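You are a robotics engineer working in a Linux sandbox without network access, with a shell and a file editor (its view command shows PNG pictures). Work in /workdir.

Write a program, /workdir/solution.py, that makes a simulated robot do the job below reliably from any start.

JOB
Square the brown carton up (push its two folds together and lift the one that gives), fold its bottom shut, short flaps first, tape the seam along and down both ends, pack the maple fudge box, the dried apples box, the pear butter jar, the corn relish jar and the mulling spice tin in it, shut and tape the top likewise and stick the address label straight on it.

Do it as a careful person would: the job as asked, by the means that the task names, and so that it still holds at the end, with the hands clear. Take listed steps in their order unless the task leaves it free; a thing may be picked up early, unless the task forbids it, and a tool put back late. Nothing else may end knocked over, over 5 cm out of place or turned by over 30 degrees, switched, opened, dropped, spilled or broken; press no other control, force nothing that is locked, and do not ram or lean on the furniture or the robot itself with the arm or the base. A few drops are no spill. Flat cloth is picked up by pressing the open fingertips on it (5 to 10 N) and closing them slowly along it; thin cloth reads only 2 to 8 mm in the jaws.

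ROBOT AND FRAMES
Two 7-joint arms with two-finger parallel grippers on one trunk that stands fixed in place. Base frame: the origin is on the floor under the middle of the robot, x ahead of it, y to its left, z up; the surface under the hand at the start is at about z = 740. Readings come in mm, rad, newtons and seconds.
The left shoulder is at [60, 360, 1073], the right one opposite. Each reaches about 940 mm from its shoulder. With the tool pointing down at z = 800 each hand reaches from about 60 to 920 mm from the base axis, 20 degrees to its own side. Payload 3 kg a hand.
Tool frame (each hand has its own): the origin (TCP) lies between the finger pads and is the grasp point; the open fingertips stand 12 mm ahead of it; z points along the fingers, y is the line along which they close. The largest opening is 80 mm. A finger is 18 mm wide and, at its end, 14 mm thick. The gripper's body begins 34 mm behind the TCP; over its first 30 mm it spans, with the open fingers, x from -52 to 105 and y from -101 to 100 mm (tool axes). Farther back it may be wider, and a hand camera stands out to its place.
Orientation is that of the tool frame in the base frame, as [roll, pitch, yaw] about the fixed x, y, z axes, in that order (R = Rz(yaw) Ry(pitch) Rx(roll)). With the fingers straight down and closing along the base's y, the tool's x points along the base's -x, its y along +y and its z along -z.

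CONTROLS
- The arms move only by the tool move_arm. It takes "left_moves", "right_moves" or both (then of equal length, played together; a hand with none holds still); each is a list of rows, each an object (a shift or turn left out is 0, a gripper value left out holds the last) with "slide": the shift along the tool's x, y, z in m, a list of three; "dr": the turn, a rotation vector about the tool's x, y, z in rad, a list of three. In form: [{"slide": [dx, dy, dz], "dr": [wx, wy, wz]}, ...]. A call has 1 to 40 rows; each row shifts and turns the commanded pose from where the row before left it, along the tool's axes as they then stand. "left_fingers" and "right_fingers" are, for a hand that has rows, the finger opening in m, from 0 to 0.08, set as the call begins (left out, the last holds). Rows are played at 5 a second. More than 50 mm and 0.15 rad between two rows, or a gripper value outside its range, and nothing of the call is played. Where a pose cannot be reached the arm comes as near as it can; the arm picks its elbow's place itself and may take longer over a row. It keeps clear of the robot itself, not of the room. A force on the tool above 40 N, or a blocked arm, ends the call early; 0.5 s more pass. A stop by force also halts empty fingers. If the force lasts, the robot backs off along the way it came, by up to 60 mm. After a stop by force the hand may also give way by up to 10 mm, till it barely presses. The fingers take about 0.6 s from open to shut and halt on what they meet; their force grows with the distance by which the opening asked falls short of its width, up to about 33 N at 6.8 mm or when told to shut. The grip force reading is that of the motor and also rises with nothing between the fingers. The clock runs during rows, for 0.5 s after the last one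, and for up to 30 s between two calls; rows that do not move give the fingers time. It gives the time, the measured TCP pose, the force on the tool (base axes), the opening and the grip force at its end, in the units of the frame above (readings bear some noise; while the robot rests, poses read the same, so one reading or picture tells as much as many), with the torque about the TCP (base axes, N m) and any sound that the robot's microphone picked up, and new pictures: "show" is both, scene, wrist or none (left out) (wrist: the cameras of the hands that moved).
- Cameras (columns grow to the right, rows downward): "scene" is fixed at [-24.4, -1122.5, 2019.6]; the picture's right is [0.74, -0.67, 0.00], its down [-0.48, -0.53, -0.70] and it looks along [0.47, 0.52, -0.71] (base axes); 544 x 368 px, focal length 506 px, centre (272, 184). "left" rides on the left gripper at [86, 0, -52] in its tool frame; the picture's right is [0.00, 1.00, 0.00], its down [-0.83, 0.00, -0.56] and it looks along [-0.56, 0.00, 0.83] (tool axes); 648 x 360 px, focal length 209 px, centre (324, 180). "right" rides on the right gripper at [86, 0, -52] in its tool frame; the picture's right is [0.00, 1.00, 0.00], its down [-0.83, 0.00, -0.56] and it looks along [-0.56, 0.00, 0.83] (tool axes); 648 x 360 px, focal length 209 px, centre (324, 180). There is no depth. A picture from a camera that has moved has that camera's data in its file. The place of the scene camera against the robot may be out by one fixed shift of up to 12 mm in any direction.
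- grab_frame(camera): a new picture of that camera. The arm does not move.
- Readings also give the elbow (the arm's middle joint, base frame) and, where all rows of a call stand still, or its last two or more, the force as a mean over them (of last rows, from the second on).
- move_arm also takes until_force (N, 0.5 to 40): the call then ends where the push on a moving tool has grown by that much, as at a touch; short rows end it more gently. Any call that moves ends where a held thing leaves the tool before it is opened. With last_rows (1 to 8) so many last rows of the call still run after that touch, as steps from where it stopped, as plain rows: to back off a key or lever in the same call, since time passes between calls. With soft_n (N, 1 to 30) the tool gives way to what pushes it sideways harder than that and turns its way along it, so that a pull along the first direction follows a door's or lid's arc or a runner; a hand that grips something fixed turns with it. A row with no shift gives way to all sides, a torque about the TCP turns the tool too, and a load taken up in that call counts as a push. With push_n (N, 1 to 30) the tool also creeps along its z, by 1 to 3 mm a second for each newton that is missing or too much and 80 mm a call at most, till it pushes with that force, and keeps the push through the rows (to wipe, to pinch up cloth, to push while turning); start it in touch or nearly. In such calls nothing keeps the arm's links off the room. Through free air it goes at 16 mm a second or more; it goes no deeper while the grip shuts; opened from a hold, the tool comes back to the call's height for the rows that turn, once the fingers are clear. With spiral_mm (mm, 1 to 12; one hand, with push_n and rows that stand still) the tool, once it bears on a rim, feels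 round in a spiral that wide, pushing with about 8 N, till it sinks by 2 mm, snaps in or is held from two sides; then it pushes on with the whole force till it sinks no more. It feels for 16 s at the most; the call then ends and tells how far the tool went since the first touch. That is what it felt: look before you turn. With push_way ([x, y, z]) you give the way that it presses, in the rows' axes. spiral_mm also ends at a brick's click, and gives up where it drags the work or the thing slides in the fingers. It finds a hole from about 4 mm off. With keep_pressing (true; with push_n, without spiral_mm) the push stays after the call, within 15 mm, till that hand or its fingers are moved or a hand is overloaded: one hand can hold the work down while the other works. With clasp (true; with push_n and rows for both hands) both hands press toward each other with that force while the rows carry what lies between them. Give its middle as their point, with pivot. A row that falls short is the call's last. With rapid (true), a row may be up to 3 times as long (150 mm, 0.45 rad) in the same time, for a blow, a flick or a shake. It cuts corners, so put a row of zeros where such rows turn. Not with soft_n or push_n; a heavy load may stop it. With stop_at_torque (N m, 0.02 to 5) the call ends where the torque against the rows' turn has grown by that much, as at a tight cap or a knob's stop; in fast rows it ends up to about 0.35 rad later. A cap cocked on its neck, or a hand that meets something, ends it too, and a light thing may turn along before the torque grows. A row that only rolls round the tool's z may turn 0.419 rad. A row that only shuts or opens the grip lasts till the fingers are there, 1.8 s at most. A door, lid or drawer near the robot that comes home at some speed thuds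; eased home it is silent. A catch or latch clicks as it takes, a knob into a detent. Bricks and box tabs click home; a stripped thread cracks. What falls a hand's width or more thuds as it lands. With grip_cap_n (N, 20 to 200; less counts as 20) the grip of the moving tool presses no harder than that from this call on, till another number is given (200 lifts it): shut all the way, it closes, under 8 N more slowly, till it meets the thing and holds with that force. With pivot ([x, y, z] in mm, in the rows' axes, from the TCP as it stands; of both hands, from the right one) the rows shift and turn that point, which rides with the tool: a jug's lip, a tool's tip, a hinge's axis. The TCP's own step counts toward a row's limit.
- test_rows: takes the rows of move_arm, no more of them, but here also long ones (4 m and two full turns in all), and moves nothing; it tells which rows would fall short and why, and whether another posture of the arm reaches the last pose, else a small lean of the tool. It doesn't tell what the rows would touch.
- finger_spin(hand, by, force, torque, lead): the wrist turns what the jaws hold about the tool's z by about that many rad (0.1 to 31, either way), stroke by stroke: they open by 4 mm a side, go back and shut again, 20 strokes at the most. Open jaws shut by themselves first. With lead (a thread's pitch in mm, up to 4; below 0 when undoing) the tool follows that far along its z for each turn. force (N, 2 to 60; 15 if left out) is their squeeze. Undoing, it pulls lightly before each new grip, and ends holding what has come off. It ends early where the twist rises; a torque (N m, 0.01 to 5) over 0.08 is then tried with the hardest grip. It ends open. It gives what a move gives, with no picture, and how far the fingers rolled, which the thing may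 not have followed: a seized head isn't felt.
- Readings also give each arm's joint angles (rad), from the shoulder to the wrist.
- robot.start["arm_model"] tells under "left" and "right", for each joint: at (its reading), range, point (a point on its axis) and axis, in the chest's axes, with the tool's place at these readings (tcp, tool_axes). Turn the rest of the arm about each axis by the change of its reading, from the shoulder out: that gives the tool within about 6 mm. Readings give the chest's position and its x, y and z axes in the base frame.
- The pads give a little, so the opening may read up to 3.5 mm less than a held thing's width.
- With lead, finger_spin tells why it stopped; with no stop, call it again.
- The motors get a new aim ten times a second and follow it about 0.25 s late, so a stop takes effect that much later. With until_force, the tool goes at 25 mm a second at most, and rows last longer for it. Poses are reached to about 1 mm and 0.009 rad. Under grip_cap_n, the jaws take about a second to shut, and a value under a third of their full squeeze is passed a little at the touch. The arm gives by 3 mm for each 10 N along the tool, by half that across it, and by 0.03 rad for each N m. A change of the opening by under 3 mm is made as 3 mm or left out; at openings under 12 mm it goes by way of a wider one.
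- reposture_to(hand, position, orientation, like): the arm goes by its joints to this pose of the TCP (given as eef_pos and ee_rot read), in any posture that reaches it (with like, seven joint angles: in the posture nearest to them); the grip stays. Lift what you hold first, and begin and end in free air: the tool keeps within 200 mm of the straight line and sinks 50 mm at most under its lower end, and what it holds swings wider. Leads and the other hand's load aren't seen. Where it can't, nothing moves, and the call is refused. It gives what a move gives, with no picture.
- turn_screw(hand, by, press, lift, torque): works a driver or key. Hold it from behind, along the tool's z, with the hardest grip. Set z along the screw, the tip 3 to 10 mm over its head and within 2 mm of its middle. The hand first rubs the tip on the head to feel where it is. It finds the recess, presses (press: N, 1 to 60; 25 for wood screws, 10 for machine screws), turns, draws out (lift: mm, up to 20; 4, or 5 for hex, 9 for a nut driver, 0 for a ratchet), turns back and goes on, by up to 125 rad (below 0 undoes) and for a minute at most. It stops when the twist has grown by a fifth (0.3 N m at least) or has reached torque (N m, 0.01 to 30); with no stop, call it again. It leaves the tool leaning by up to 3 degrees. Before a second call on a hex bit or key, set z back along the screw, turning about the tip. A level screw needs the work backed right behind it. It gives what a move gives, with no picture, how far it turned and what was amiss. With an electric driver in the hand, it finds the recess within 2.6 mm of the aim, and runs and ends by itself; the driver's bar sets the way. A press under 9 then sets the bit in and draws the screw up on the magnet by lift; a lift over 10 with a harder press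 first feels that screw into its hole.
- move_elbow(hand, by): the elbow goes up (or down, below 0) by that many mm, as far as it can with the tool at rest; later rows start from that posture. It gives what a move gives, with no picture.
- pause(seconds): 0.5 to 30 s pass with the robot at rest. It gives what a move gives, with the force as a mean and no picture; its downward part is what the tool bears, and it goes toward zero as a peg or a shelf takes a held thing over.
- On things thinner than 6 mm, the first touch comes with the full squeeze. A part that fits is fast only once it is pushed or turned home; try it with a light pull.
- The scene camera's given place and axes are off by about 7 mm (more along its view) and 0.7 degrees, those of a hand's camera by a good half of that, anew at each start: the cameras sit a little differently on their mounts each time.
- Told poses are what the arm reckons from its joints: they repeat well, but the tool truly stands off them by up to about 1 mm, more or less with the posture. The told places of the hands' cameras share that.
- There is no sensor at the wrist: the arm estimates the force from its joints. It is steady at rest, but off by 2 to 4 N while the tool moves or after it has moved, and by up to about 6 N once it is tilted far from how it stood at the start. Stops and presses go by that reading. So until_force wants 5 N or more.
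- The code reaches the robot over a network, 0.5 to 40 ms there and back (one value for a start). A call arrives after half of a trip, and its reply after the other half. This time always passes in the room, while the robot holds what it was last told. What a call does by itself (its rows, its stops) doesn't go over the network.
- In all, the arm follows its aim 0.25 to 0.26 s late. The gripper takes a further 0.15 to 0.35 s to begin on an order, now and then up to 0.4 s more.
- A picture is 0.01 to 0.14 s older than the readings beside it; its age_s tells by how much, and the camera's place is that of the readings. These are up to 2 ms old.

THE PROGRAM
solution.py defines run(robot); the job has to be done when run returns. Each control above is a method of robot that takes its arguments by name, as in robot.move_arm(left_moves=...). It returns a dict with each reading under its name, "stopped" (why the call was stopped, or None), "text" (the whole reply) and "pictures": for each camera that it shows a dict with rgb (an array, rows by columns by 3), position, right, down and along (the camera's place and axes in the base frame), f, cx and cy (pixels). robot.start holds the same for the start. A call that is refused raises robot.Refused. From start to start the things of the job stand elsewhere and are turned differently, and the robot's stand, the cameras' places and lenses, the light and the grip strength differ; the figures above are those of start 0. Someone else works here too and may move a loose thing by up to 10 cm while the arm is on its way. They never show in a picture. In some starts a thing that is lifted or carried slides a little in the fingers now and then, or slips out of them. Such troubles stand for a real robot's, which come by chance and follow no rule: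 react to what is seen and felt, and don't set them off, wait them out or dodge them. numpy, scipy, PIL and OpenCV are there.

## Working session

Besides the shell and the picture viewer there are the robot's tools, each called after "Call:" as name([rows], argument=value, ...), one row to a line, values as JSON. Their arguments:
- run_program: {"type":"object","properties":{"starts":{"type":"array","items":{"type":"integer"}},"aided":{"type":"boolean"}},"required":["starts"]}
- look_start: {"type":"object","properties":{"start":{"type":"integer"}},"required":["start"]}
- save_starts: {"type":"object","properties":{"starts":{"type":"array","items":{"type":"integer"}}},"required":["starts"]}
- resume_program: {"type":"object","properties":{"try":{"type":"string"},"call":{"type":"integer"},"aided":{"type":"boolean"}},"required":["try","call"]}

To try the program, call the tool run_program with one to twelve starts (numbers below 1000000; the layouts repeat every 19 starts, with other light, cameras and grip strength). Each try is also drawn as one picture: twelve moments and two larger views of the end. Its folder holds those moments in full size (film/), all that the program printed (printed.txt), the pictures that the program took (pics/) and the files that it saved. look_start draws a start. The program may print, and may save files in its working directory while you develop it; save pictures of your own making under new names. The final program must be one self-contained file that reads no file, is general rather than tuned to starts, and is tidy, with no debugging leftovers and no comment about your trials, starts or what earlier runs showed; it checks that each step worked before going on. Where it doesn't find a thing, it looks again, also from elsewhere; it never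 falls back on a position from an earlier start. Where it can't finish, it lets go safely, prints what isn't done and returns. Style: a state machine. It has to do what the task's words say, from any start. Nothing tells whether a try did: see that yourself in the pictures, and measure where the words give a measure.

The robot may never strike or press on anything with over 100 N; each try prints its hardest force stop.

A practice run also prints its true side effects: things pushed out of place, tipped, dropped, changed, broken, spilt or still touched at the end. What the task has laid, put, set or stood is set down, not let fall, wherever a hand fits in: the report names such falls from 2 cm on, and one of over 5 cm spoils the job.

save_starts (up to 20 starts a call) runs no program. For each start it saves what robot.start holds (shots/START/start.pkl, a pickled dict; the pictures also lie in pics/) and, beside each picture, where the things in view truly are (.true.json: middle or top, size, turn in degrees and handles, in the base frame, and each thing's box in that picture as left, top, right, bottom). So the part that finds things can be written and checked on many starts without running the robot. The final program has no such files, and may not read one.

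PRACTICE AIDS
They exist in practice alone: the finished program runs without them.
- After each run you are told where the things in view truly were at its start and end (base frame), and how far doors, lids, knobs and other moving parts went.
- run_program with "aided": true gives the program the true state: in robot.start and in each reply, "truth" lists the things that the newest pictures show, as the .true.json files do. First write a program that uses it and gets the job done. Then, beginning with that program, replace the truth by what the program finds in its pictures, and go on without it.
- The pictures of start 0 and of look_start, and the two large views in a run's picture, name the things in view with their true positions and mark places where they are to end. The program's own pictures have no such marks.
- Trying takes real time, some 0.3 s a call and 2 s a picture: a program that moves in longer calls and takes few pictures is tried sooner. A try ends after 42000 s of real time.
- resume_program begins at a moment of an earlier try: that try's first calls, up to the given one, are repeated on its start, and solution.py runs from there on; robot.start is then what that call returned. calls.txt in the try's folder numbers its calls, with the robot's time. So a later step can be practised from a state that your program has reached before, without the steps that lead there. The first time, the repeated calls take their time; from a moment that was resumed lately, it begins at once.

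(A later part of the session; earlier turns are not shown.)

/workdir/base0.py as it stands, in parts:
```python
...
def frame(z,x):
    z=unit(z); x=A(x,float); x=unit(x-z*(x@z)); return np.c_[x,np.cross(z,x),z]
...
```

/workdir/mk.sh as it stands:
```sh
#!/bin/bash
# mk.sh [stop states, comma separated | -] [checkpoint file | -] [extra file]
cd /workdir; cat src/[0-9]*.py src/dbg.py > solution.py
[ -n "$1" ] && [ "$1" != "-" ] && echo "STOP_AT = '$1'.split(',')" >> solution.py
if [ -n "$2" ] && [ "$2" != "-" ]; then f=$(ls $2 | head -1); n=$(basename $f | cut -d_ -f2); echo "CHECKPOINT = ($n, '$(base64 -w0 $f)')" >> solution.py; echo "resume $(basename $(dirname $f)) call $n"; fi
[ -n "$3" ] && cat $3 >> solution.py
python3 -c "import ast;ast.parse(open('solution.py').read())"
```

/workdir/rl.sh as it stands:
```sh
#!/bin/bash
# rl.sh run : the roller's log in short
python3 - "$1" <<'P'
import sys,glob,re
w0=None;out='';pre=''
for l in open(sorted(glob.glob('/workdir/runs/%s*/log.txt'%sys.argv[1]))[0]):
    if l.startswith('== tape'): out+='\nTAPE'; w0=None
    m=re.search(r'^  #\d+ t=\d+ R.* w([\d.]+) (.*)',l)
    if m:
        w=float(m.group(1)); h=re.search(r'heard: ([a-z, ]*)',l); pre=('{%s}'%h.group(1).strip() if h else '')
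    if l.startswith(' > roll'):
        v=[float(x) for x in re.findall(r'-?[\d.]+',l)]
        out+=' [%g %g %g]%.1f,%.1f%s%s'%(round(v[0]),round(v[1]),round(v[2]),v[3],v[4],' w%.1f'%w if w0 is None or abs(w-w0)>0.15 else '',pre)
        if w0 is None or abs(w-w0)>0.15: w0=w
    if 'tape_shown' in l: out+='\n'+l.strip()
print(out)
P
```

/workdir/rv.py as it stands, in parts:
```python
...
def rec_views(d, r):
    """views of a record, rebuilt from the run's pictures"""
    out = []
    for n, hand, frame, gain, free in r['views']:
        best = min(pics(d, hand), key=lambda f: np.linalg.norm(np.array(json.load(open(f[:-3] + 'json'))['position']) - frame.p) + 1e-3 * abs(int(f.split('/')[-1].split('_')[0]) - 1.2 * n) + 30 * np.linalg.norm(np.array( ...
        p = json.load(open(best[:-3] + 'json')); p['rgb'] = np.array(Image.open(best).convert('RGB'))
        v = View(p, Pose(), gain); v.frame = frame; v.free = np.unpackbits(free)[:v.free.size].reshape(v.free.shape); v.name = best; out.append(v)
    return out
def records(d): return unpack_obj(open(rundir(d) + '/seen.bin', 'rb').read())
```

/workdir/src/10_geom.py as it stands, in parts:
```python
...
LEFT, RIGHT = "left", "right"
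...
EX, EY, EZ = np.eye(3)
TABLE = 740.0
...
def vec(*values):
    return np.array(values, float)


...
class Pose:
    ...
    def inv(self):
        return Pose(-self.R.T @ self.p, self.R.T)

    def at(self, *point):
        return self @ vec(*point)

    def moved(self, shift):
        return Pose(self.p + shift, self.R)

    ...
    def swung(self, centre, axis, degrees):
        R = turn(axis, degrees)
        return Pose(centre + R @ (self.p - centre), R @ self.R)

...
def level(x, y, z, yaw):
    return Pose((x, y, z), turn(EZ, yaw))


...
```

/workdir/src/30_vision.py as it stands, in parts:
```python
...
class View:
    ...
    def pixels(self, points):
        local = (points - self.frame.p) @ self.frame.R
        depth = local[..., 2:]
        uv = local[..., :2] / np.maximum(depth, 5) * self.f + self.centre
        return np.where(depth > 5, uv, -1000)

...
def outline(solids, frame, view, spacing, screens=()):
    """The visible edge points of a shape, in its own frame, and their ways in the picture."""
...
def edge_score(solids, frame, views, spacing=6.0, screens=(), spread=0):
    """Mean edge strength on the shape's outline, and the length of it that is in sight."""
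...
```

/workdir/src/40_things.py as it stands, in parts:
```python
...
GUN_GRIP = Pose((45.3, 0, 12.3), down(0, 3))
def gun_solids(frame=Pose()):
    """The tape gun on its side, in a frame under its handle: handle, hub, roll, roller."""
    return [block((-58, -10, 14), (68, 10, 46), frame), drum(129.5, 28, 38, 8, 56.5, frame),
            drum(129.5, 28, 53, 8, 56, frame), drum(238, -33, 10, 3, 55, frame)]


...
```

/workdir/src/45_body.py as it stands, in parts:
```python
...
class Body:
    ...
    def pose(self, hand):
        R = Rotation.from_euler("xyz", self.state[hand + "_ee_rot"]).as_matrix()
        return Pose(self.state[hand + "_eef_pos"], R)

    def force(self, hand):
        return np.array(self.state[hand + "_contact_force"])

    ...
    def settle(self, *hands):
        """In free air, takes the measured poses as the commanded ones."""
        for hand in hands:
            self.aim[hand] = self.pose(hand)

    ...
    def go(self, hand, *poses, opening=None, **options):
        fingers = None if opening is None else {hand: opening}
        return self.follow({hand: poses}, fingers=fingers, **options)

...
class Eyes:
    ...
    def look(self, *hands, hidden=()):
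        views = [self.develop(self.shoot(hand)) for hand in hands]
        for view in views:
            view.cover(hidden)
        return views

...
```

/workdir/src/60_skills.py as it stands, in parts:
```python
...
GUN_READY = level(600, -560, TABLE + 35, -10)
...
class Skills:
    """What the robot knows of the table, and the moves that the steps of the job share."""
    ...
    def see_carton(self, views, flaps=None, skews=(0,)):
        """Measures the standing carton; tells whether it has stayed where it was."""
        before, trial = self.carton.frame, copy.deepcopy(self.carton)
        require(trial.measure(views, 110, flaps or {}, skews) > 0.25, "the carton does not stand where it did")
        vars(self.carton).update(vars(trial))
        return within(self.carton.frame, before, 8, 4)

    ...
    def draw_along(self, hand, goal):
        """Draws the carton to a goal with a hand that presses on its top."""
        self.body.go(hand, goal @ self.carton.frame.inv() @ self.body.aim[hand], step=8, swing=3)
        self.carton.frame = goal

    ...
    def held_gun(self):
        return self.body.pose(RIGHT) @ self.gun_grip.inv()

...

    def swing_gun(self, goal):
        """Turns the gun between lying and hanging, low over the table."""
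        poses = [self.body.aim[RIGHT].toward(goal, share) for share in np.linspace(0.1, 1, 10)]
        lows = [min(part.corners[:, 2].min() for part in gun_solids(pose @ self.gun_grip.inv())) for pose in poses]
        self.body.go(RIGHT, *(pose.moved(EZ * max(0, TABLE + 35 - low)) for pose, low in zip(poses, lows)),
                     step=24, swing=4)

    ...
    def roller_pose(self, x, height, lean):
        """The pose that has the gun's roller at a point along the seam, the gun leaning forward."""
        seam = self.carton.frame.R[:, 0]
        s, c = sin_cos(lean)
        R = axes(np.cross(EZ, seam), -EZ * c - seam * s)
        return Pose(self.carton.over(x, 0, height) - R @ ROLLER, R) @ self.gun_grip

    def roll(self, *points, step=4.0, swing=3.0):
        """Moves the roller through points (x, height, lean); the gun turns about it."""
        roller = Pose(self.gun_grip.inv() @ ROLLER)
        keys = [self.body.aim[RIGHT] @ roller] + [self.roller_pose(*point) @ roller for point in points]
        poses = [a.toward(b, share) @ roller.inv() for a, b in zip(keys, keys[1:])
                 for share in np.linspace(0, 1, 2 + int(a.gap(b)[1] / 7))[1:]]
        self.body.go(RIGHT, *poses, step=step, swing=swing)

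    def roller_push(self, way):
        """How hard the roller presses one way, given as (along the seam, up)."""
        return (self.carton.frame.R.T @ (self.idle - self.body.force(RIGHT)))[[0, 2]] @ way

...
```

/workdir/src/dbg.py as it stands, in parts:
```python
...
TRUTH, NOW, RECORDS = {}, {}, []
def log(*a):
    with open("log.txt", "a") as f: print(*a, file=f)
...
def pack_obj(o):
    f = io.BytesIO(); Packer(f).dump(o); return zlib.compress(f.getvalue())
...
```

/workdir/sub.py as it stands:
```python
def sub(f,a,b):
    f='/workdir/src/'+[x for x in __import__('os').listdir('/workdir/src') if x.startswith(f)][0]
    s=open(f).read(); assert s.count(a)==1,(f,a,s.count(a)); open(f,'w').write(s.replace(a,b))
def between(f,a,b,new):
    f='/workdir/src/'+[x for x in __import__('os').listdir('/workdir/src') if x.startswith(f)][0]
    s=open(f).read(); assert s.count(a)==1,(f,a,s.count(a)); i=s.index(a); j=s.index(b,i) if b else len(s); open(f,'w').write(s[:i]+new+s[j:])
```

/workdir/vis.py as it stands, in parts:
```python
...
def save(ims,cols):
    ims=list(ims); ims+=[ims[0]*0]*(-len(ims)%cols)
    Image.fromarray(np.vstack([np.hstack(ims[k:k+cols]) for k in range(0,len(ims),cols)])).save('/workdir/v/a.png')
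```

View /workdir/v/a.png

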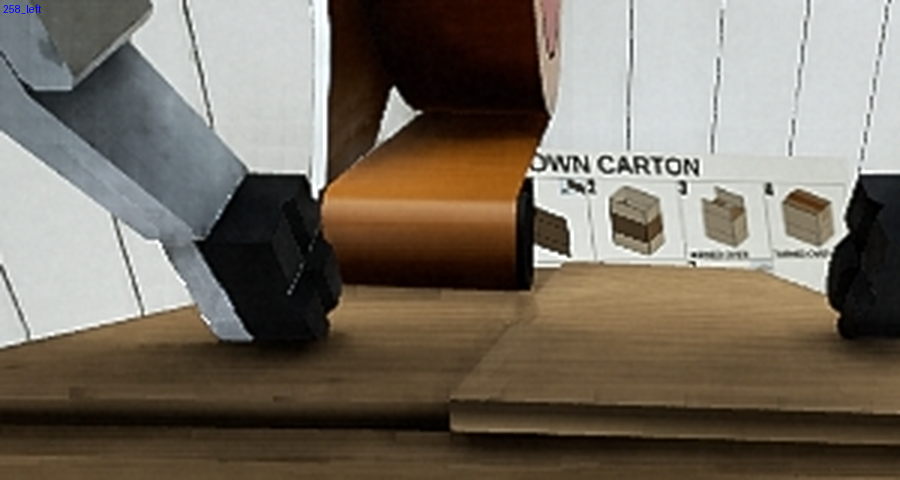

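```bash
cd /workdir; cat src/30_vision.py; cat rv.py
```

```text
# ---------------------------------------------------------------- solids

class Solid:
    """A convex outline, drawn out from low to high along the z of its frame."""

    def __init__(self, frame, outline, low, high):
        count = len(outline)
        self.corners = frame @ np.vstack([np.c_[outline, np.full(count, z)] for z in (low, high)])
        along = np.roll(outline, -1, 0) - outline
        sides = np.c_[along[:, 1], -along[:, 0], np.zeros(count)]
        sides /= np.linalg.norm(sides, axis=1, keepdims=True)
        self.normals = np.vstack([sides, -EZ, EZ]) @ frame.R.T
        self.offsets = (self.corners @ self.normals.T).max(0)
        i = np.arange(count)
        j = (i + 1) % count
        self.ends = np.vstack([np.c_[i, j], np.c_[i, j] + count, np.c_[j, j + count]])
        self.faces = np.vstack([np.c_[i, 0 * i + count], np.c_[i, 0 * i + count + 1], np.c_[i, j]])

    def edges(self, eye, spacing):
        """Points on the edges that show from the eye, and their directions."""
        facing = (self.normals @ eye > self.offsets)[self.faces]
        sharp = (self.normals[self.faces[:, 0]] * self.normals[self.faces[:, 1]]).sum(1) < 0.7
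        shown = (facing[:, 0] != facing[:, 1]) | (facing.all(1) & sharp)
        points, ways = [np.empty((0, 3))], [np.empty((0, 3))]
        for a, b in self.corners[self.ends[shown]]:
            length = np.linalg.norm(b - a)
            if length > 4:
                count = max(1, round(length / spacing))
                points.append(a + np.outer((np.arange(count) + 0.5) / count, b - a))
                ways.append(np.tile((b - a) / length, (count, 1)))
        return np.vstack(points), np.vstack(ways)

    def hides(self, eye, points):
        """Which of the points lie in or behind this solid, seen from the eye."""
        rate = (points - eye) @ self.normals.T
        share = (self.offsets - 0.3 - self.normals @ eye) / np.where(rate == 0, 1e-9, rate)
        enter = np.where(rate < 0, share, 0).max(1)
        leave = np.where(rate >= 0, share, 1).min(1)
        return enter < np.minimum(leave, 1)

    def distance(self, points):
        """How far the points are outside, at least; below zero inside."""
        return (points @ self.normals.T - self.offsets).max(-1)

    def wire(self):
        """Points along all edges."""
        return np.vstack([np.linspace(a, b, 2 + int(np.linalg.norm(b - a) / 10))
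                          for a, b in self.corners[self.ends]])


def block(low, high, frame=Pose()):
    low, high = np.minimum(low, high), np.maximum(low, high)
    outline = [(low[0], low[1]), (high[0], low[1]), (high[0], high[1]), (low[0], high[1])]
    return Solid(frame, np.array(outline, float), low[2], high[2])


def drum(x, y, radius, low, high, frame=Pose()):
    angles = np.linspace(0, 2 * math.pi, 24, endpoint=False)
    return Solid(frame, np.c_[np.cos(angles), np.sin(angles)] * radius + (x, y), low, high)


def clearance(these, those, enough=30.0):
    """The least gap between two lists of solids, counted up to enough."""
    least = enough
    for a, b in itertools.product(these, those):
        apart = np.maximum(a.corners.min(0) - b.corners.max(0), b.corners.min(0) - a.corners.max(0))
        if apart.max() < least:
            least = min(least, a.distance(b.wire).min(), b.distance(a.wire).min())
    return least


def hand_solids(opening, frame=Pose()):
    """The gripper: pads, fingers, body, the box on its back and the camera."""
    half = opening / 2
    parts = [((-10, s * half, -12), (10, s * (half + 15), 12)) for s in (1, -1)]
    parts += [((-11, s * half, -25), (11, s * (half + 21), -12)) for s in (1, -1)]
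    parts += [((-11, s * half, -38), (11, s * (half + 28), -25)) for s in (1, -1)]
    parts += [((-18, -102, -58), (18, 102, -36)), ((-31, -102, -102), (31, 102, -58)),
              ((-52, -15, -82), (-28, 15, -48)), ((75, -16, -106), (112, 16, -52))]
    return [block(low, high, frame) for low, high in parts]


# ---------------------------------------------------------------- pictures

WOOD = vec(205, 155, 95)
WAYS = 12


class View:
    """One picture, with the place of its camera."""

    def __init__(self, picture, mount=Pose(), gain=1.0):
        R = np.column_stack([picture[key] for key in ("right", "down", "along")])
        self.frame = Pose(picture["position"], Rotation.from_matrix(R).as_matrix()) @ mount
        self.f, self.centre = picture["f"], vec(picture["cx"], picture["cy"]) - 0.5
        self.rgb = np.asarray(picture["rgb"], np.float32) * np.float32(gain)
        self.free = np.zeros(self.rgb.shape[:2], np.uint8)
        self.free[2:-2, 2:-2] = 1
        self.maps = {}

    def pixels(self, points):
        local = (points - self.frame.p) @ self.frame.R
        depth = local[..., 2:]
        uv = local[..., :2] / np.maximum(depth, 5) * self.f + self.centre
        return np.where(depth > 5, uv, -1000)

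    def rays(self, uv):
        local = np.c_[(uv - self.centre) / self.f, np.ones(len(uv))]
        return local / np.linalg.norm(local, axis=1, keepdims=True) @ self.frame.R.T

    def cover(self, solids):
        """Takes the pixels that these solids fill out of the picture."""
        for solid in solids:
            uv = self.pixels(solid.wire)
            uv = np.clip(uv[uv[:, 0] != -1000], -5000, 5000)
            if len(uv) > 2:
                hull = cv2.convexHull(uv.astype(np.int32))
                cv2.fillConvexPoly(self.free, hull, 0)
                cv2.polylines(self.free, [hull], True, 0, 7)

    def read(self, image, points):
        """The image's values where a grid of points shows."""
        uv = self.pixels(points).astype(np.float32)
        return cv2.remap(image, uv[..., 0], uv[..., 1], cv2.INTER_LINEAR)

    def tones(self):
        """Brightness, redness and blueness, as logarithms against the wood."""
        if "tones" not in self.maps:
            r, g, b = np.moveaxis(np.log((self.rgb + 20) / (WOOD + 20)), 2, 0)
            self.maps["tones"] = np.dstack([(r + 2 * g + b) / 4, r - g, b - g]).astype(np.float32)
        return self.maps["tones"]

    def edge_maps(self, spread):
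        """For each direction, how clearly (0 to 255) an edge runs within spread pixels."""
        if spread not in self.maps:
            if spread:
                size = np.ones((2 * spread + 1,) * 2, np.uint8)
                maps = [cv2.GaussianBlur(cv2.dilate(m, size), (0, 0), 0.6 * spread)
                        for m in self.edge_maps(0)]
            else:
                steps = np.array([self.steps(math.pi * k / WAYS) for k in range(WAYS)])
                clear = np.maximum(steps - 0.6 * np.roll(steps, WAYS // 2, 0), 0)
                maps = np.tanh(np.log1p(clear / (3 * np.median(steps) + 0.002)) / 2) * self.free * 255
            self.maps[spread] = np.array(maps, np.uint8)
        return self.maps[spread]

    def steps(self, angle):
        x, y = np.meshgrid(np.arange(-6, 7), np.arange(-6, 7))
        along = x * math.cos(angle) + y * math.sin(angle)
        across = y * math.cos(angle) - x * math.sin(angle)
        kernel = across * np.exp(-along ** 2 / 12 - across ** 2 / 1.3)
        change = cv2.filter2D(self.tones(), -1, kernel / (kernel * across).sum())
        return np.sqrt(change ** 2 @ np.float32([1, 2, 2]))


def table_grid(xs, ys, z):
    x, y = np.meshgrid(xs, ys, indexing="ij")
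    return np.dstack([x, y, np.full(x.shape, z)]).astype(float)


# ---------------------------------------------------------------- camera mounts

PAD_MIDDLE = vec(0, 5.2, 1.7)


def find_pads(views, guesses):
    """The middles of the black pads: what stays dark in all of a hand's pictures."""
    brightest = np.max([view.rgb.max(2) for view in views], 0)
    dark = ndimage.binary_opening(brightest < 0.42 * np.median(brightest), iterations=2)
    labels, count = ndimage.label(ndimage.binary_fill_holes(dark))
    blobs = [np.argwhere(labels == i + 1)[:, ::-1] for i in range(count)]
    middles = [blob.mean(0) for blob in blobs if 800 < len(blob) < 2800]
    found = [[m for m in middles if np.linalg.norm(m - guess) < 45] for guess in guesses]
    return np.vstack(found) if all(len(near) == 1 for near in found) else None


def table_features(view):
    """Corner features of the table top, rectified so that they match between views."""
    grid = table_grid(np.arange(450, 1150), np.arange(-850, 450), TABLE + 15)
    grey = view.read(np.clip(view.rgb.mean(2), 0, 255), grid).astype(np.uint8)
    free = view.read(cv2.erode(view.free, np.ones((9, 9), np.uint8)), grid)
    keys, codes = cv2.SIFT_create(2500, contrastThreshold=0.015).detectAndCompute(grey, free)
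    spots = np.array([(450 + key.pt[1], key.pt[0] - 850, TABLE + 15) for key in keys])
    return spots.reshape(-1, 3), codes


def matched_rays(views):
    """For each two views, their indices and the rays (camera axes) to features in both."""
    features = [table_features(view) for view in views]
    for i, j in itertools.combinations(range(len(views)), 2):
        (a, a_codes), (b, b_codes) = features[i], features[j]
        if min(len(a), len(b)) < 10:
            continue
        near = (spatial.distance.cdist(a, b) < 60).astype(np.uint8)
        matches = [m[0] for m in cv2.BFMatcher().knnMatch(a_codes, b_codes, 2, mask=near)
                   if len(m) == 2 and m[0].distance < min(260, 0.7 * m[1].distance)]
        if matches:
            spots = a[[m.queryIdx for m in matches]], b[[m.trainIdx for m in matches]]
            yield [(k, views[k].rays(views[k].pixels(p)) @ views[k].frame.R)
                   for k, p in zip((i, j), spots)]


def find_mounts(shots):
    """How the hands' cameras truly sit against their told places, or None.

    shots holds (hand, view, tool pose, opening). The pads fix where a camera is,
    features seen from two places fix how it is turned.
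    """
    views = [shot[1] for shot in shots]
    pads = {}
    for hand in HANDS:
        own = [shot for shot in shots if shot[0] == hand]
        _, view, tool, opening = own[0]
        places = tool @ ((PAD_MIDDLE + (0, opening / 2, 0)) * np.array([(1, -1, 1), (1, 1, 1)]))
        seen = find_pads([shot[1] for shot in own], view.pixels(places))
        if seen is None:
            return None
        pads[hand] = view, places, seen
    pairs = list(matched_rays(views))

    def mounts_of(x):
        return {hand: Pose(v[:3], Rotation.from_rotvec(np.radians(v[3:])).as_matrix())
                for hand, v in zip(HANDS, x.reshape(2, 6))}

    def misfit(x):
        mounts = mounts_of(x)
        frames = [view.frame @ mounts[hand] for hand, view, _, _ in shots]
        parts = [x / np.tile([10, 10, 10, 0.3, 0.3, 0.3], 2)]
        for hand, (view, places, seen) in pads.items():
            local = (view.frame @ mounts[hand]).inv() @ places
            parts.append(4 * (local[:, :2] / local[:, 2:] * view.f + view.centre - seen).ravel())
        for (i, a_rays), (j, b_rays) in pairs:
            normal = np.cross(a_rays @ frames[i].R.T, b_rays @ frames[j].R.T)
            gap = normal @ (frames[j].p - frames[i].p) / np.linalg.norm(normal, axis=1)
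            parts.append(np.sign(gap) * np.sqrt(0.3 * np.log1p((gap / tolerance) ** 2)))
        return np.concatenate(parts)

    x = np.zeros(12)
    for tolerance in (20, 3, 1):
        x = optimize.least_squares(misfit, x).x
    return mounts_of(x)


# ---------------------------------------------------------------- fitting shapes

def outline(solids, frame, view, spacing, screens=()):
    """The visible edge points of a shape, in its own frame, and their ways in the picture."""
    eye = frame.inv() @ view.frame.p
    points, ways = map(np.vstack, zip(*(solid.edges(eye, spacing) for solid in solids)))
    shown = np.ones(len(points), bool)
    for solid in (*solids, *screens):
        shown &= ~solid.hides(eye, points)
    points, ways = points[shown], ways[shown]
    run = view.pixels(frame @ (points + ways)) - view.pixels(frame @ points)
    return points, np.round(np.arctan2(run[:, 1], run[:, 0]) * WAYS / math.pi).astype(int) % WAYS


def support(view, points, ways, spread):
    """Edge strength at rows of points, and which of them are in sight."""
    maps = view.edge_maps(spread)
    height, width = view.free.shape
    uv = np.clip(view.pixels(points), 0, (width - 1, height - 1)).astype(np.float32)
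    u, v = uv[..., 0], uv[..., 1]
    strength = cv2.remap(maps.reshape(-1, width), u, v + np.float32(ways * height), cv2.INTER_LINEAR)
    sight = cv2.remap(view.free, u, v, cv2.INTER_NEAREST)
    return strength * sight / np.float32(255), sight


def edge_score(solids, frame, views, spacing=6.0, screens=(), spread=0):
    """Mean edge strength on the shape's outline, and the length of it that is in sight."""
    total = count = 0.0
    for view in views:
        points, ways = outline(solids, frame, view, spacing, screens)
        if len(points):
            strength, sight = support(view, (frame @ points)[None], ways, spread)
            total, count = total + strength.sum(), count + sight.sum()
    return total / max(count, 1), count * spacing


def best_places(solids, frame, views, reach, step, turns, spread, spacing, keep=1):
    """The level places within reach of a frame where the shape's edges show best."""
    offsets = np.arange(-reach, reach + step / 2, step)
    shifts = table_grid(offsets, offsets, 0).reshape(-1, 1, 3)
    scores = np.zeros((len(turns), len(shifts)))
    for row, degrees in zip(scores, turns):
        turned = frame.swung(frame.p, EZ, degrees)
        count = np.full(len(shifts), 10.0)
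        for view in views:
            points, ways = outline(solids, turned, view, spacing)
            if len(points):
                strength, sight = support(view, turned @ points + shifts, ways, spread)
                row += strength.sum(1)
                count += sight.sum(1)
        row /= np.maximum(count, 0.85 * count[len(shifts) // 2])
    cube = scores.reshape(len(turns), len(offsets), len(offsets))
    peaks = np.flatnonzero(cube == ndimage.maximum_filter(cube, 3))
    peaks = peaks[np.argsort(-scores.flat[peaks])][:keep]
    return [frame.swung(frame.p, EZ, turns[k // len(shifts)]).moved(shifts[k % len(shifts), 0])
            for k in peaks]


def fit(solids, frame, views, reach, swing, spacing=6.0, keep=4):
    """Searches reach mm and swing degrees round a frame; gives the best frame and its score."""
    radius = max(np.linalg.norm(solid.corners[:, :2], axis=1).max() for solid in solids)
    per_mm = math.degrees(1 / radius)

    def turns(span, step):
        return np.arange(-math.ceil(span / step), math.ceil(span / step) + 1) * step

    step = 3.0 if reach < 50 else 5.0
    results = []
    for place in best_places(solids, frame, views, math.ceil(reach / step) * step, step,
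                             turns(swing, 1.5 * step * per_mm), 2, 2 * spacing, keep):
        for fine, spread in ((1.25, 1), (0.4, 0)):
            span = min(swing, 4 * fine * per_mm)
            place, = best_places(solids, place, views, 4 * fine, fine,
                                 turns(span, 1.34 * fine * per_mm), spread, spacing)
        results.append((place, edge_score(solids, place, views, spacing)[0]))
    return max(results, key=lambda result: result[1])
# helpers to replay pictures of a run offline
import glob, json, sys
from PIL import Image
for f in sorted(glob.glob('/workdir/src/[0-9]*.py')) + ['/workdir/src/dbg.py']: exec(compile(open(f).read(), f, 'exec'))
exec(open('/workdir/vis.py').read().split("def draw(")[1].join(["def draw(", ""]))
CAM = Pose((86, 0, -52), axes((-0.56, 0, 0.83), (0, 1, 0)))
def rundir(r): return sorted(glob.glob('/workdir/runs/%s*' % r))[0]
def ck(r, which='*'): return unpack_obj(open(sorted(glob.glob(rundir(r) + '/ck_%s*.bin' % which), key=lambda f: int(f.split('ck_')[1].split('_')[0]))[-1], 'rb').read())
def pics(r, cam='*'): return sorted(glob.glob(rundir(r) + '/pics/*_%s.png' % cam), key=lambda f: (int(f.split('/')[-1].split('_')[0]), f))
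def load(f, job=None, opening=80):
    p = json.load(open(f[:-3] + 'json')); p['rgb'] = np.array(Image.open(f).convert('RGB')); hand = f.split('_')[-1][:-4]
    raw = View(p); tool = raw.frame @ CAM.inv()
    v = View(p, job.eyes.mount[hand], job.eyes.gain[hand]) if job else raw
    v.cover(hand_solids(opening, tool)[:8]); v.tool = tool; v.name = f.split('/')[-1][:-4]
    return v
def rec_views(d, r):
    """views of a record, rebuilt from the run's pictures"""
    out = []
    for n, hand, frame, gain, free in r['views']:
        best = min(pics(d, hand), key=lambda f: np.linalg.norm(np.array(json.load(open(f[:-3] + 'json'))['position']) - frame.p) + 1e-3 * abs(int(f.split('/')[-1].split('_')[0]) - 1.2 * n) + 30 * np.linalg.norm(np.array(json.load(open(f[:-3] + 'json'))['along']) - frame.R[:, 2]))
        p = json.load(open(best[:-3] + 'json')); p['rgb'] = np.array(Image.open(best).convert('RGB'))
        v = View(p, Pose(), gain); v.frame = frame; v.free = np.unpackbits(free)[:v.free.size].reshape(v.free.shape); v.name = best; out.append(v)
    return out
def records(d): return unpack_obj(open(rundir(d) + '/seen.bin', 'rb').read())
```

```bash
cd /workdir; python3 - <<'E'
from sub import *
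sub('60','''    def swing_gun(self, goal):''','''    def see_gun_hanging(self, views):
        """Finds how the gun has settled in the jaws: how far it droops and how far it has slid."""
        def settled(droop, slide):
            return GUN_GRIP.swung(GUN_GRIP.at(0, 0, -6), EY, -droop).moved(EX * slide)

        def score(how, spread):
            return edge_score(gun_solids()[2:], self.body.pose(RIGHT) @ settled(*how).inv(), views, 4.0, (), spread)[0]

        best = vec(4, 0)
        for spread, steps in ((2, (range(-12, 13), range(-9, 10, 3))), (0, (np.arange(-1, 1.1, 0.25), range(-3, 4)))):
            best = max((best + step for step in itertools.product(*steps)), key=lambda how: score(how, spread))
        self.gun_grip = settled(*best)
        return best, score(best, 0)

    def swing_gun(self, goal):''')
E
cat >> src/dbg.py <<'E'
def _hang(s, views, _f=Skills.see_gun_hanging):
    t0 = time.process_time()
    RECORDS.append(dict(kind="hanging", views=[v.meta for v in views], tool=s.body.pose(RIGHT), truth=dict(NOW), carton=copy.deepcopy(s.carton)))
    r = _f(s, views); t = NOW.get("red tape gun"); G = s.body.pose(RIGHT) @ GUN_GRIP.inv()
    log(" >#%d hanging %s true %s %.1fs" % (s.body.robot.n, r, t and "%s %s in fit %s" % (G.inv() @ vec(*t["handles"][0]), G.inv() @ vec(*t["centre"]), s.held_gun.inv() @ vec(*t["centre"])), time.process_time() - t0))
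    RECORDS[-1]["grip"] = s.gun_grip
    return r
Skills.see_gun_hanging = _hang
E
cat > h_start.py <<'E'
def HOOK(job):
    s, body, carton = job, job.body, job.carton
    try:
        s.draw_along(LEFT, level(626, -100, TABLE, 147))
        s.see_carton(s.eyes.look(LEFT))
        seam, across, _ = carton.frame.R.T
        body.go(RIGHT, GUN_READY @ s.gun_grip, step=15, swing=4)
        s.swing_gun(s.roller_pose(-90, 40, -10).moved(across * 130))
        for key in ((-90, 40, -10), (-50, 30, -10), (-20, 30, -20), (-60, 30, -35)):
            s.roll(key, step=20)
            s.see_gun_hanging(s.eyes.look(LEFT))
        L = -50
        s.roll((-135, 30, L), (-134, -52, L), step=15)
        s.roll((-130, -52, L))
        body.settle(RIGHT); s.idle = body.force(RIGHT)
        for x in range(-124, -100, 2):
            s.roll((x, -52, L))
            if s.roller_push((1, 0)) > 6: break
        for h in (-40, -25, -10, -4):
            s.roll((x, h, L))
        s.roll((x - 12, -4, L), (x - 12, 30, L), (-50, 30, -10), step=10)
        s.see_gun_hanging(s.eyes.look(LEFT))
    except Trouble as t: print(t)
    open("seen.bin", "wb").write(pack_obj(RECORDS))
    job.state = None
E
./mk.sh - 'runs/077_start46/ck_165_tape.bin' h_start.py
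```

```text
resume 077_start46 call 165
```

Call:
resume_program(try="077_start46", call=165, aided=true)

```text
start 46: the program ran to its end; ended at 396 s after 23 calls; force stops 0; side effects: parcel back bottom is still touched; parcel front bottom is still touched; parcel gun is still touched; picture: runs/083_start46/film.png
truly, at the start (base frame, mm): brown carton middle [672.0, -370.0, 742.0], turned -81.0 degrees; maple fudge box middle [706.0, -142.0, 758.0], turned -126.0 degrees; brown carton inside top [623.0, -378.0, 818.0], turned -81.0 degrees; dried apples box middle [745.0, -26.0, 762.0], turned -31.0 degrees; pear butter jar middle [604.0, -150.0, 763.0], turned -89.0 degrees; corn relish jar middle [607.0, -72.0, 763.0], turned 130.0 degrees; mulling spice tin middle [659.0, 67.0, 760.0], turned 158.0 degrees; address label middle [861.0, -50.0, 815.0], turned -81.0 degrees; brown carton left bottom flap middle [579.0, -355.0, 748.0], turned to 0.0 degrees (shut 90.0, open 0.0); brown carton front bottom flap middle [579.0, -385.0, 742.0], turned to 0.0 degrees (shut 90.0, open 0.0); brown carton back bottom flap middle [603.0, -533.0, 751.0], turned to 0.0 degrees (shut 90.0, open 0.0); brown carton left wall middle [667.0, -340.0, 748.0], turned to 2.0 degrees (shut 90.0, open 0.0); brown carton back wall middle [696.0, -518.0, 751.0], turned to 178.0 degrees (shut 90.0, open 0.0); brown carton left top flap middle [756.0, -326.0, 748.0], turned to 0.0 degrees (shut 90.0, open 0.0); brown carton front top flap middle [765.0, -355.0, 742.0], turned to 0.0 degrees (shut 90.0, open 0.0); brown carton back top flap middle [788.0, -503.0, 751.0], turned to 0.0 degrees (shut 90.0, open 0.0)
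truly, at the end (base frame, mm): brown carton middle [585.0, -164.0, 872.0], turned -31.0 degrees; maple fudge box middle [583.0, 161.0, 758.0], turned -107.0 degrees; brown carton inside top [624.0, -98.0, 921.0], turned -31.0 degrees; pear butter jar middle [704.0, 154.0, 763.0], turned -156.0 degrees; corn relish jar middle [777.0, 214.0, 763.0], turned 63.0 degrees; address label middle [861.0, -50.0, 815.0], turned -81.0 degrees; brown carton left bottom flap middle [568.0, -65.0, 923.0], turned to 89.7 degrees (shut 90.0, open 0.0); brown carton front bottom flap middle [604.0, -131.0, 928.0], turned to 90.0 degrees (shut 90.0, open 0.0); red tape gun middle [735.0, -160.0, 1083.0], turned 167.0 degrees; brown carton left wall middle [537.0, -45.0, 870.0], turned to 87.4 degrees (shut 90.0, open 0.0); brown carton back bottom flap middle [650.0, -69.0, 927.0], turned to 90.0 degrees (shut 90.0, open 0.0); brown carton back wall middle [671.0, -37.0, 871.0], turned to 92.6 degrees (shut 90.0, open 0.0); brown carton left top flap middle [537.0, -46.0, 780.0], turned to 0.0 degrees (shut 90.0, open 0.0); brown carton back top flap middle [667.0, -46.0, 778.0], turned to 13.6 degrees (shut 90.0, open 0.0); brown carton right top flap middle [719.0, -158.0, 783.0], turned to -0.0 degrees (shut 90.0, open 0.0); label feeder middle [887.0, -46.0, 777.0], turned -81.0 degrees
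truly, parts that move: brown carton left bottom flap turns from 90 (shut) to 0 (open) degrees: 0 at the start, 0 to 89.7 on the way, 89.7 at the end; brown carton front bottom flap turns from 90 (shut) to 0 (open) degrees: 0 at the start, 0 to 90 on the way, 90 at the end; brown carton back bottom flap turns from 90 (shut) to 0 (open) degrees: 0 at the start, 0 to 90 on the way, 90 at the end; brown carton left wall turns from 90 (shut) to 0 (open) degrees: 2 at the start, 2 to 87.4 on the way, 87.4 at the end; brown carton back wall turns from 90 (shut) to 0 (open) degrees: 178 at the start, 92.6 to 178 on the way, 92.6 at the end; brown carton left top flap turns from 90 (shut) to 0 (open) degrees: 0 at the start, 0 to 0 on the way, 0 at the end; brown carton front top flap turns from 90 (shut) to 0 (open) degrees: 0 at the start, -1.4 to 0 on the way, -1.2 at the end; brown carton back top flap turns from 90 (shut) to 0 (open) degrees: 0 at the start, 0 to 13.8 on the way, 13.6 at the end
ended #188 t=396
```

```bash
cd /workdir; ./rl.sh 083; grep hanging runs/083*/log.txt; sed -n '/^def draw/,$p' vis.py; cat > t_hang.py <<'E'
from rv import *
import sys
d=sys.argv[1]; ims=[]
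for r in records(d):
    if r['kind']!='hanging': continue
    v=rec_views(d,r)[0]; G=r['tool']@r['grip'].inv()
    im=cv2.resize(np.clip(v.rgb,0,255).astype(np.uint8),None,fx=2,fy=2,interpolation=cv2.INTER_CUBIC)
    pts,_=outline(gun_solids()[2:],G,v,3.0)
    for u in v.pixels(G@pts): cv2.circle(im,tuple(int(round(c)) for c in (u+0.5)*2-0.5),1,(0,255,0),-1)
    ims.append(im[::-1,::-1][:400,400:900])
while len(ims)%3: ims.append(ims[0]*0)
Image.fromarray(np.vstack([np.hstack(ims[i:i+3]) for i in range(0,len(ims),3)])).save('v/a.png')
E
python3 t_hang.py 083
```

```text
 [-90 40 -10]3.3,-6.2 w22.0 [-50 30 -10]2.6,-5.8 [-20 30 -20]2.7,-4.7 [-60 30 -35]1.8,-5.1 [-134 -52 -50]2.1,-4.8 [-130 -52 -50]2.2,-4.9 [-124 -52 -50]2.8,0.1 [-122 -52 -50]5.3,0.3 [-120 -52 -50]7.2,0.4 [-120 -40 -50]4.4,-0.2 w22.2{rip} [-120 -25 -50]3.6,0.1{rip} [-120 -10 -50]3.8,0.3 [-120 -4 -50]3.0,0.2 [-50 30 -10]0.1,-0.7 w22.0
 >#171 hanging (array([12.2,  0. ]), np.float64(0.6963947050033077)) true [ 2.9  0.1 30.4] [95.4 17.2 17.2] in fit [94.5 17.2 27.9] 0.8s
 >#173 hanging (array([11.8,  0. ]), np.float64(0.7201356887817383)) true [ 2.5  0.2 30.6] [95.  17.1 16.6] in fit [94.3 17.1 26.8] 0.8s
 >#175 hanging (array([12.,  0.]), np.float64(0.7668626149495442)) true [ 3.  -0.1 30.6] [95.5 17.8 16.8] in fit [94.7 17.8 27.4] 0.8s
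 >#177 hanging (array([11.5,  6. ]), np.float64(0.6399195255377353)) true [ 3.1  0.2 30.7] [95.8 17.5 17. ] in fit [101.1  17.5  27.2] 0.7s
 >#188 hanging (array([ 11.8, -10. ]), np.float64(0.7003536537045338)) true [ 3.8 -0.  31. ] [96.2 17.9 17.1] in fit [85.4 17.9 27.6] 0.6s
def draw(v,solids,frame,im=None,col=(0,255,255),s=1):
    if im is None: im=cv2.resize(np.clip(v.rgb*(0.6+0.4*v.free[...,None]),0,255).astype(np.uint8),None,fx=s,fy=s,interpolation=cv2.INTER_CUBIC)
    p,_=outline(solids,frame,v,5)
    for u in (v.pixels(frame@p)+.5)*s-.5:
        x,y=np.round(u).astype(int)
        if 0<=x<im.shape[1] and 0<=y<im.shape[0]: im[y,x]=col
    return im
def save(ims,cols):
    ims=list(ims); ims+=[ims[0]*0]*(-len(ims)%cols)
    Image.fromarray(np.vstack([np.hstack(ims[k:k+cols]) for k in range(0,len(ims),cols)])).save('/workdir/v/a.png')
```

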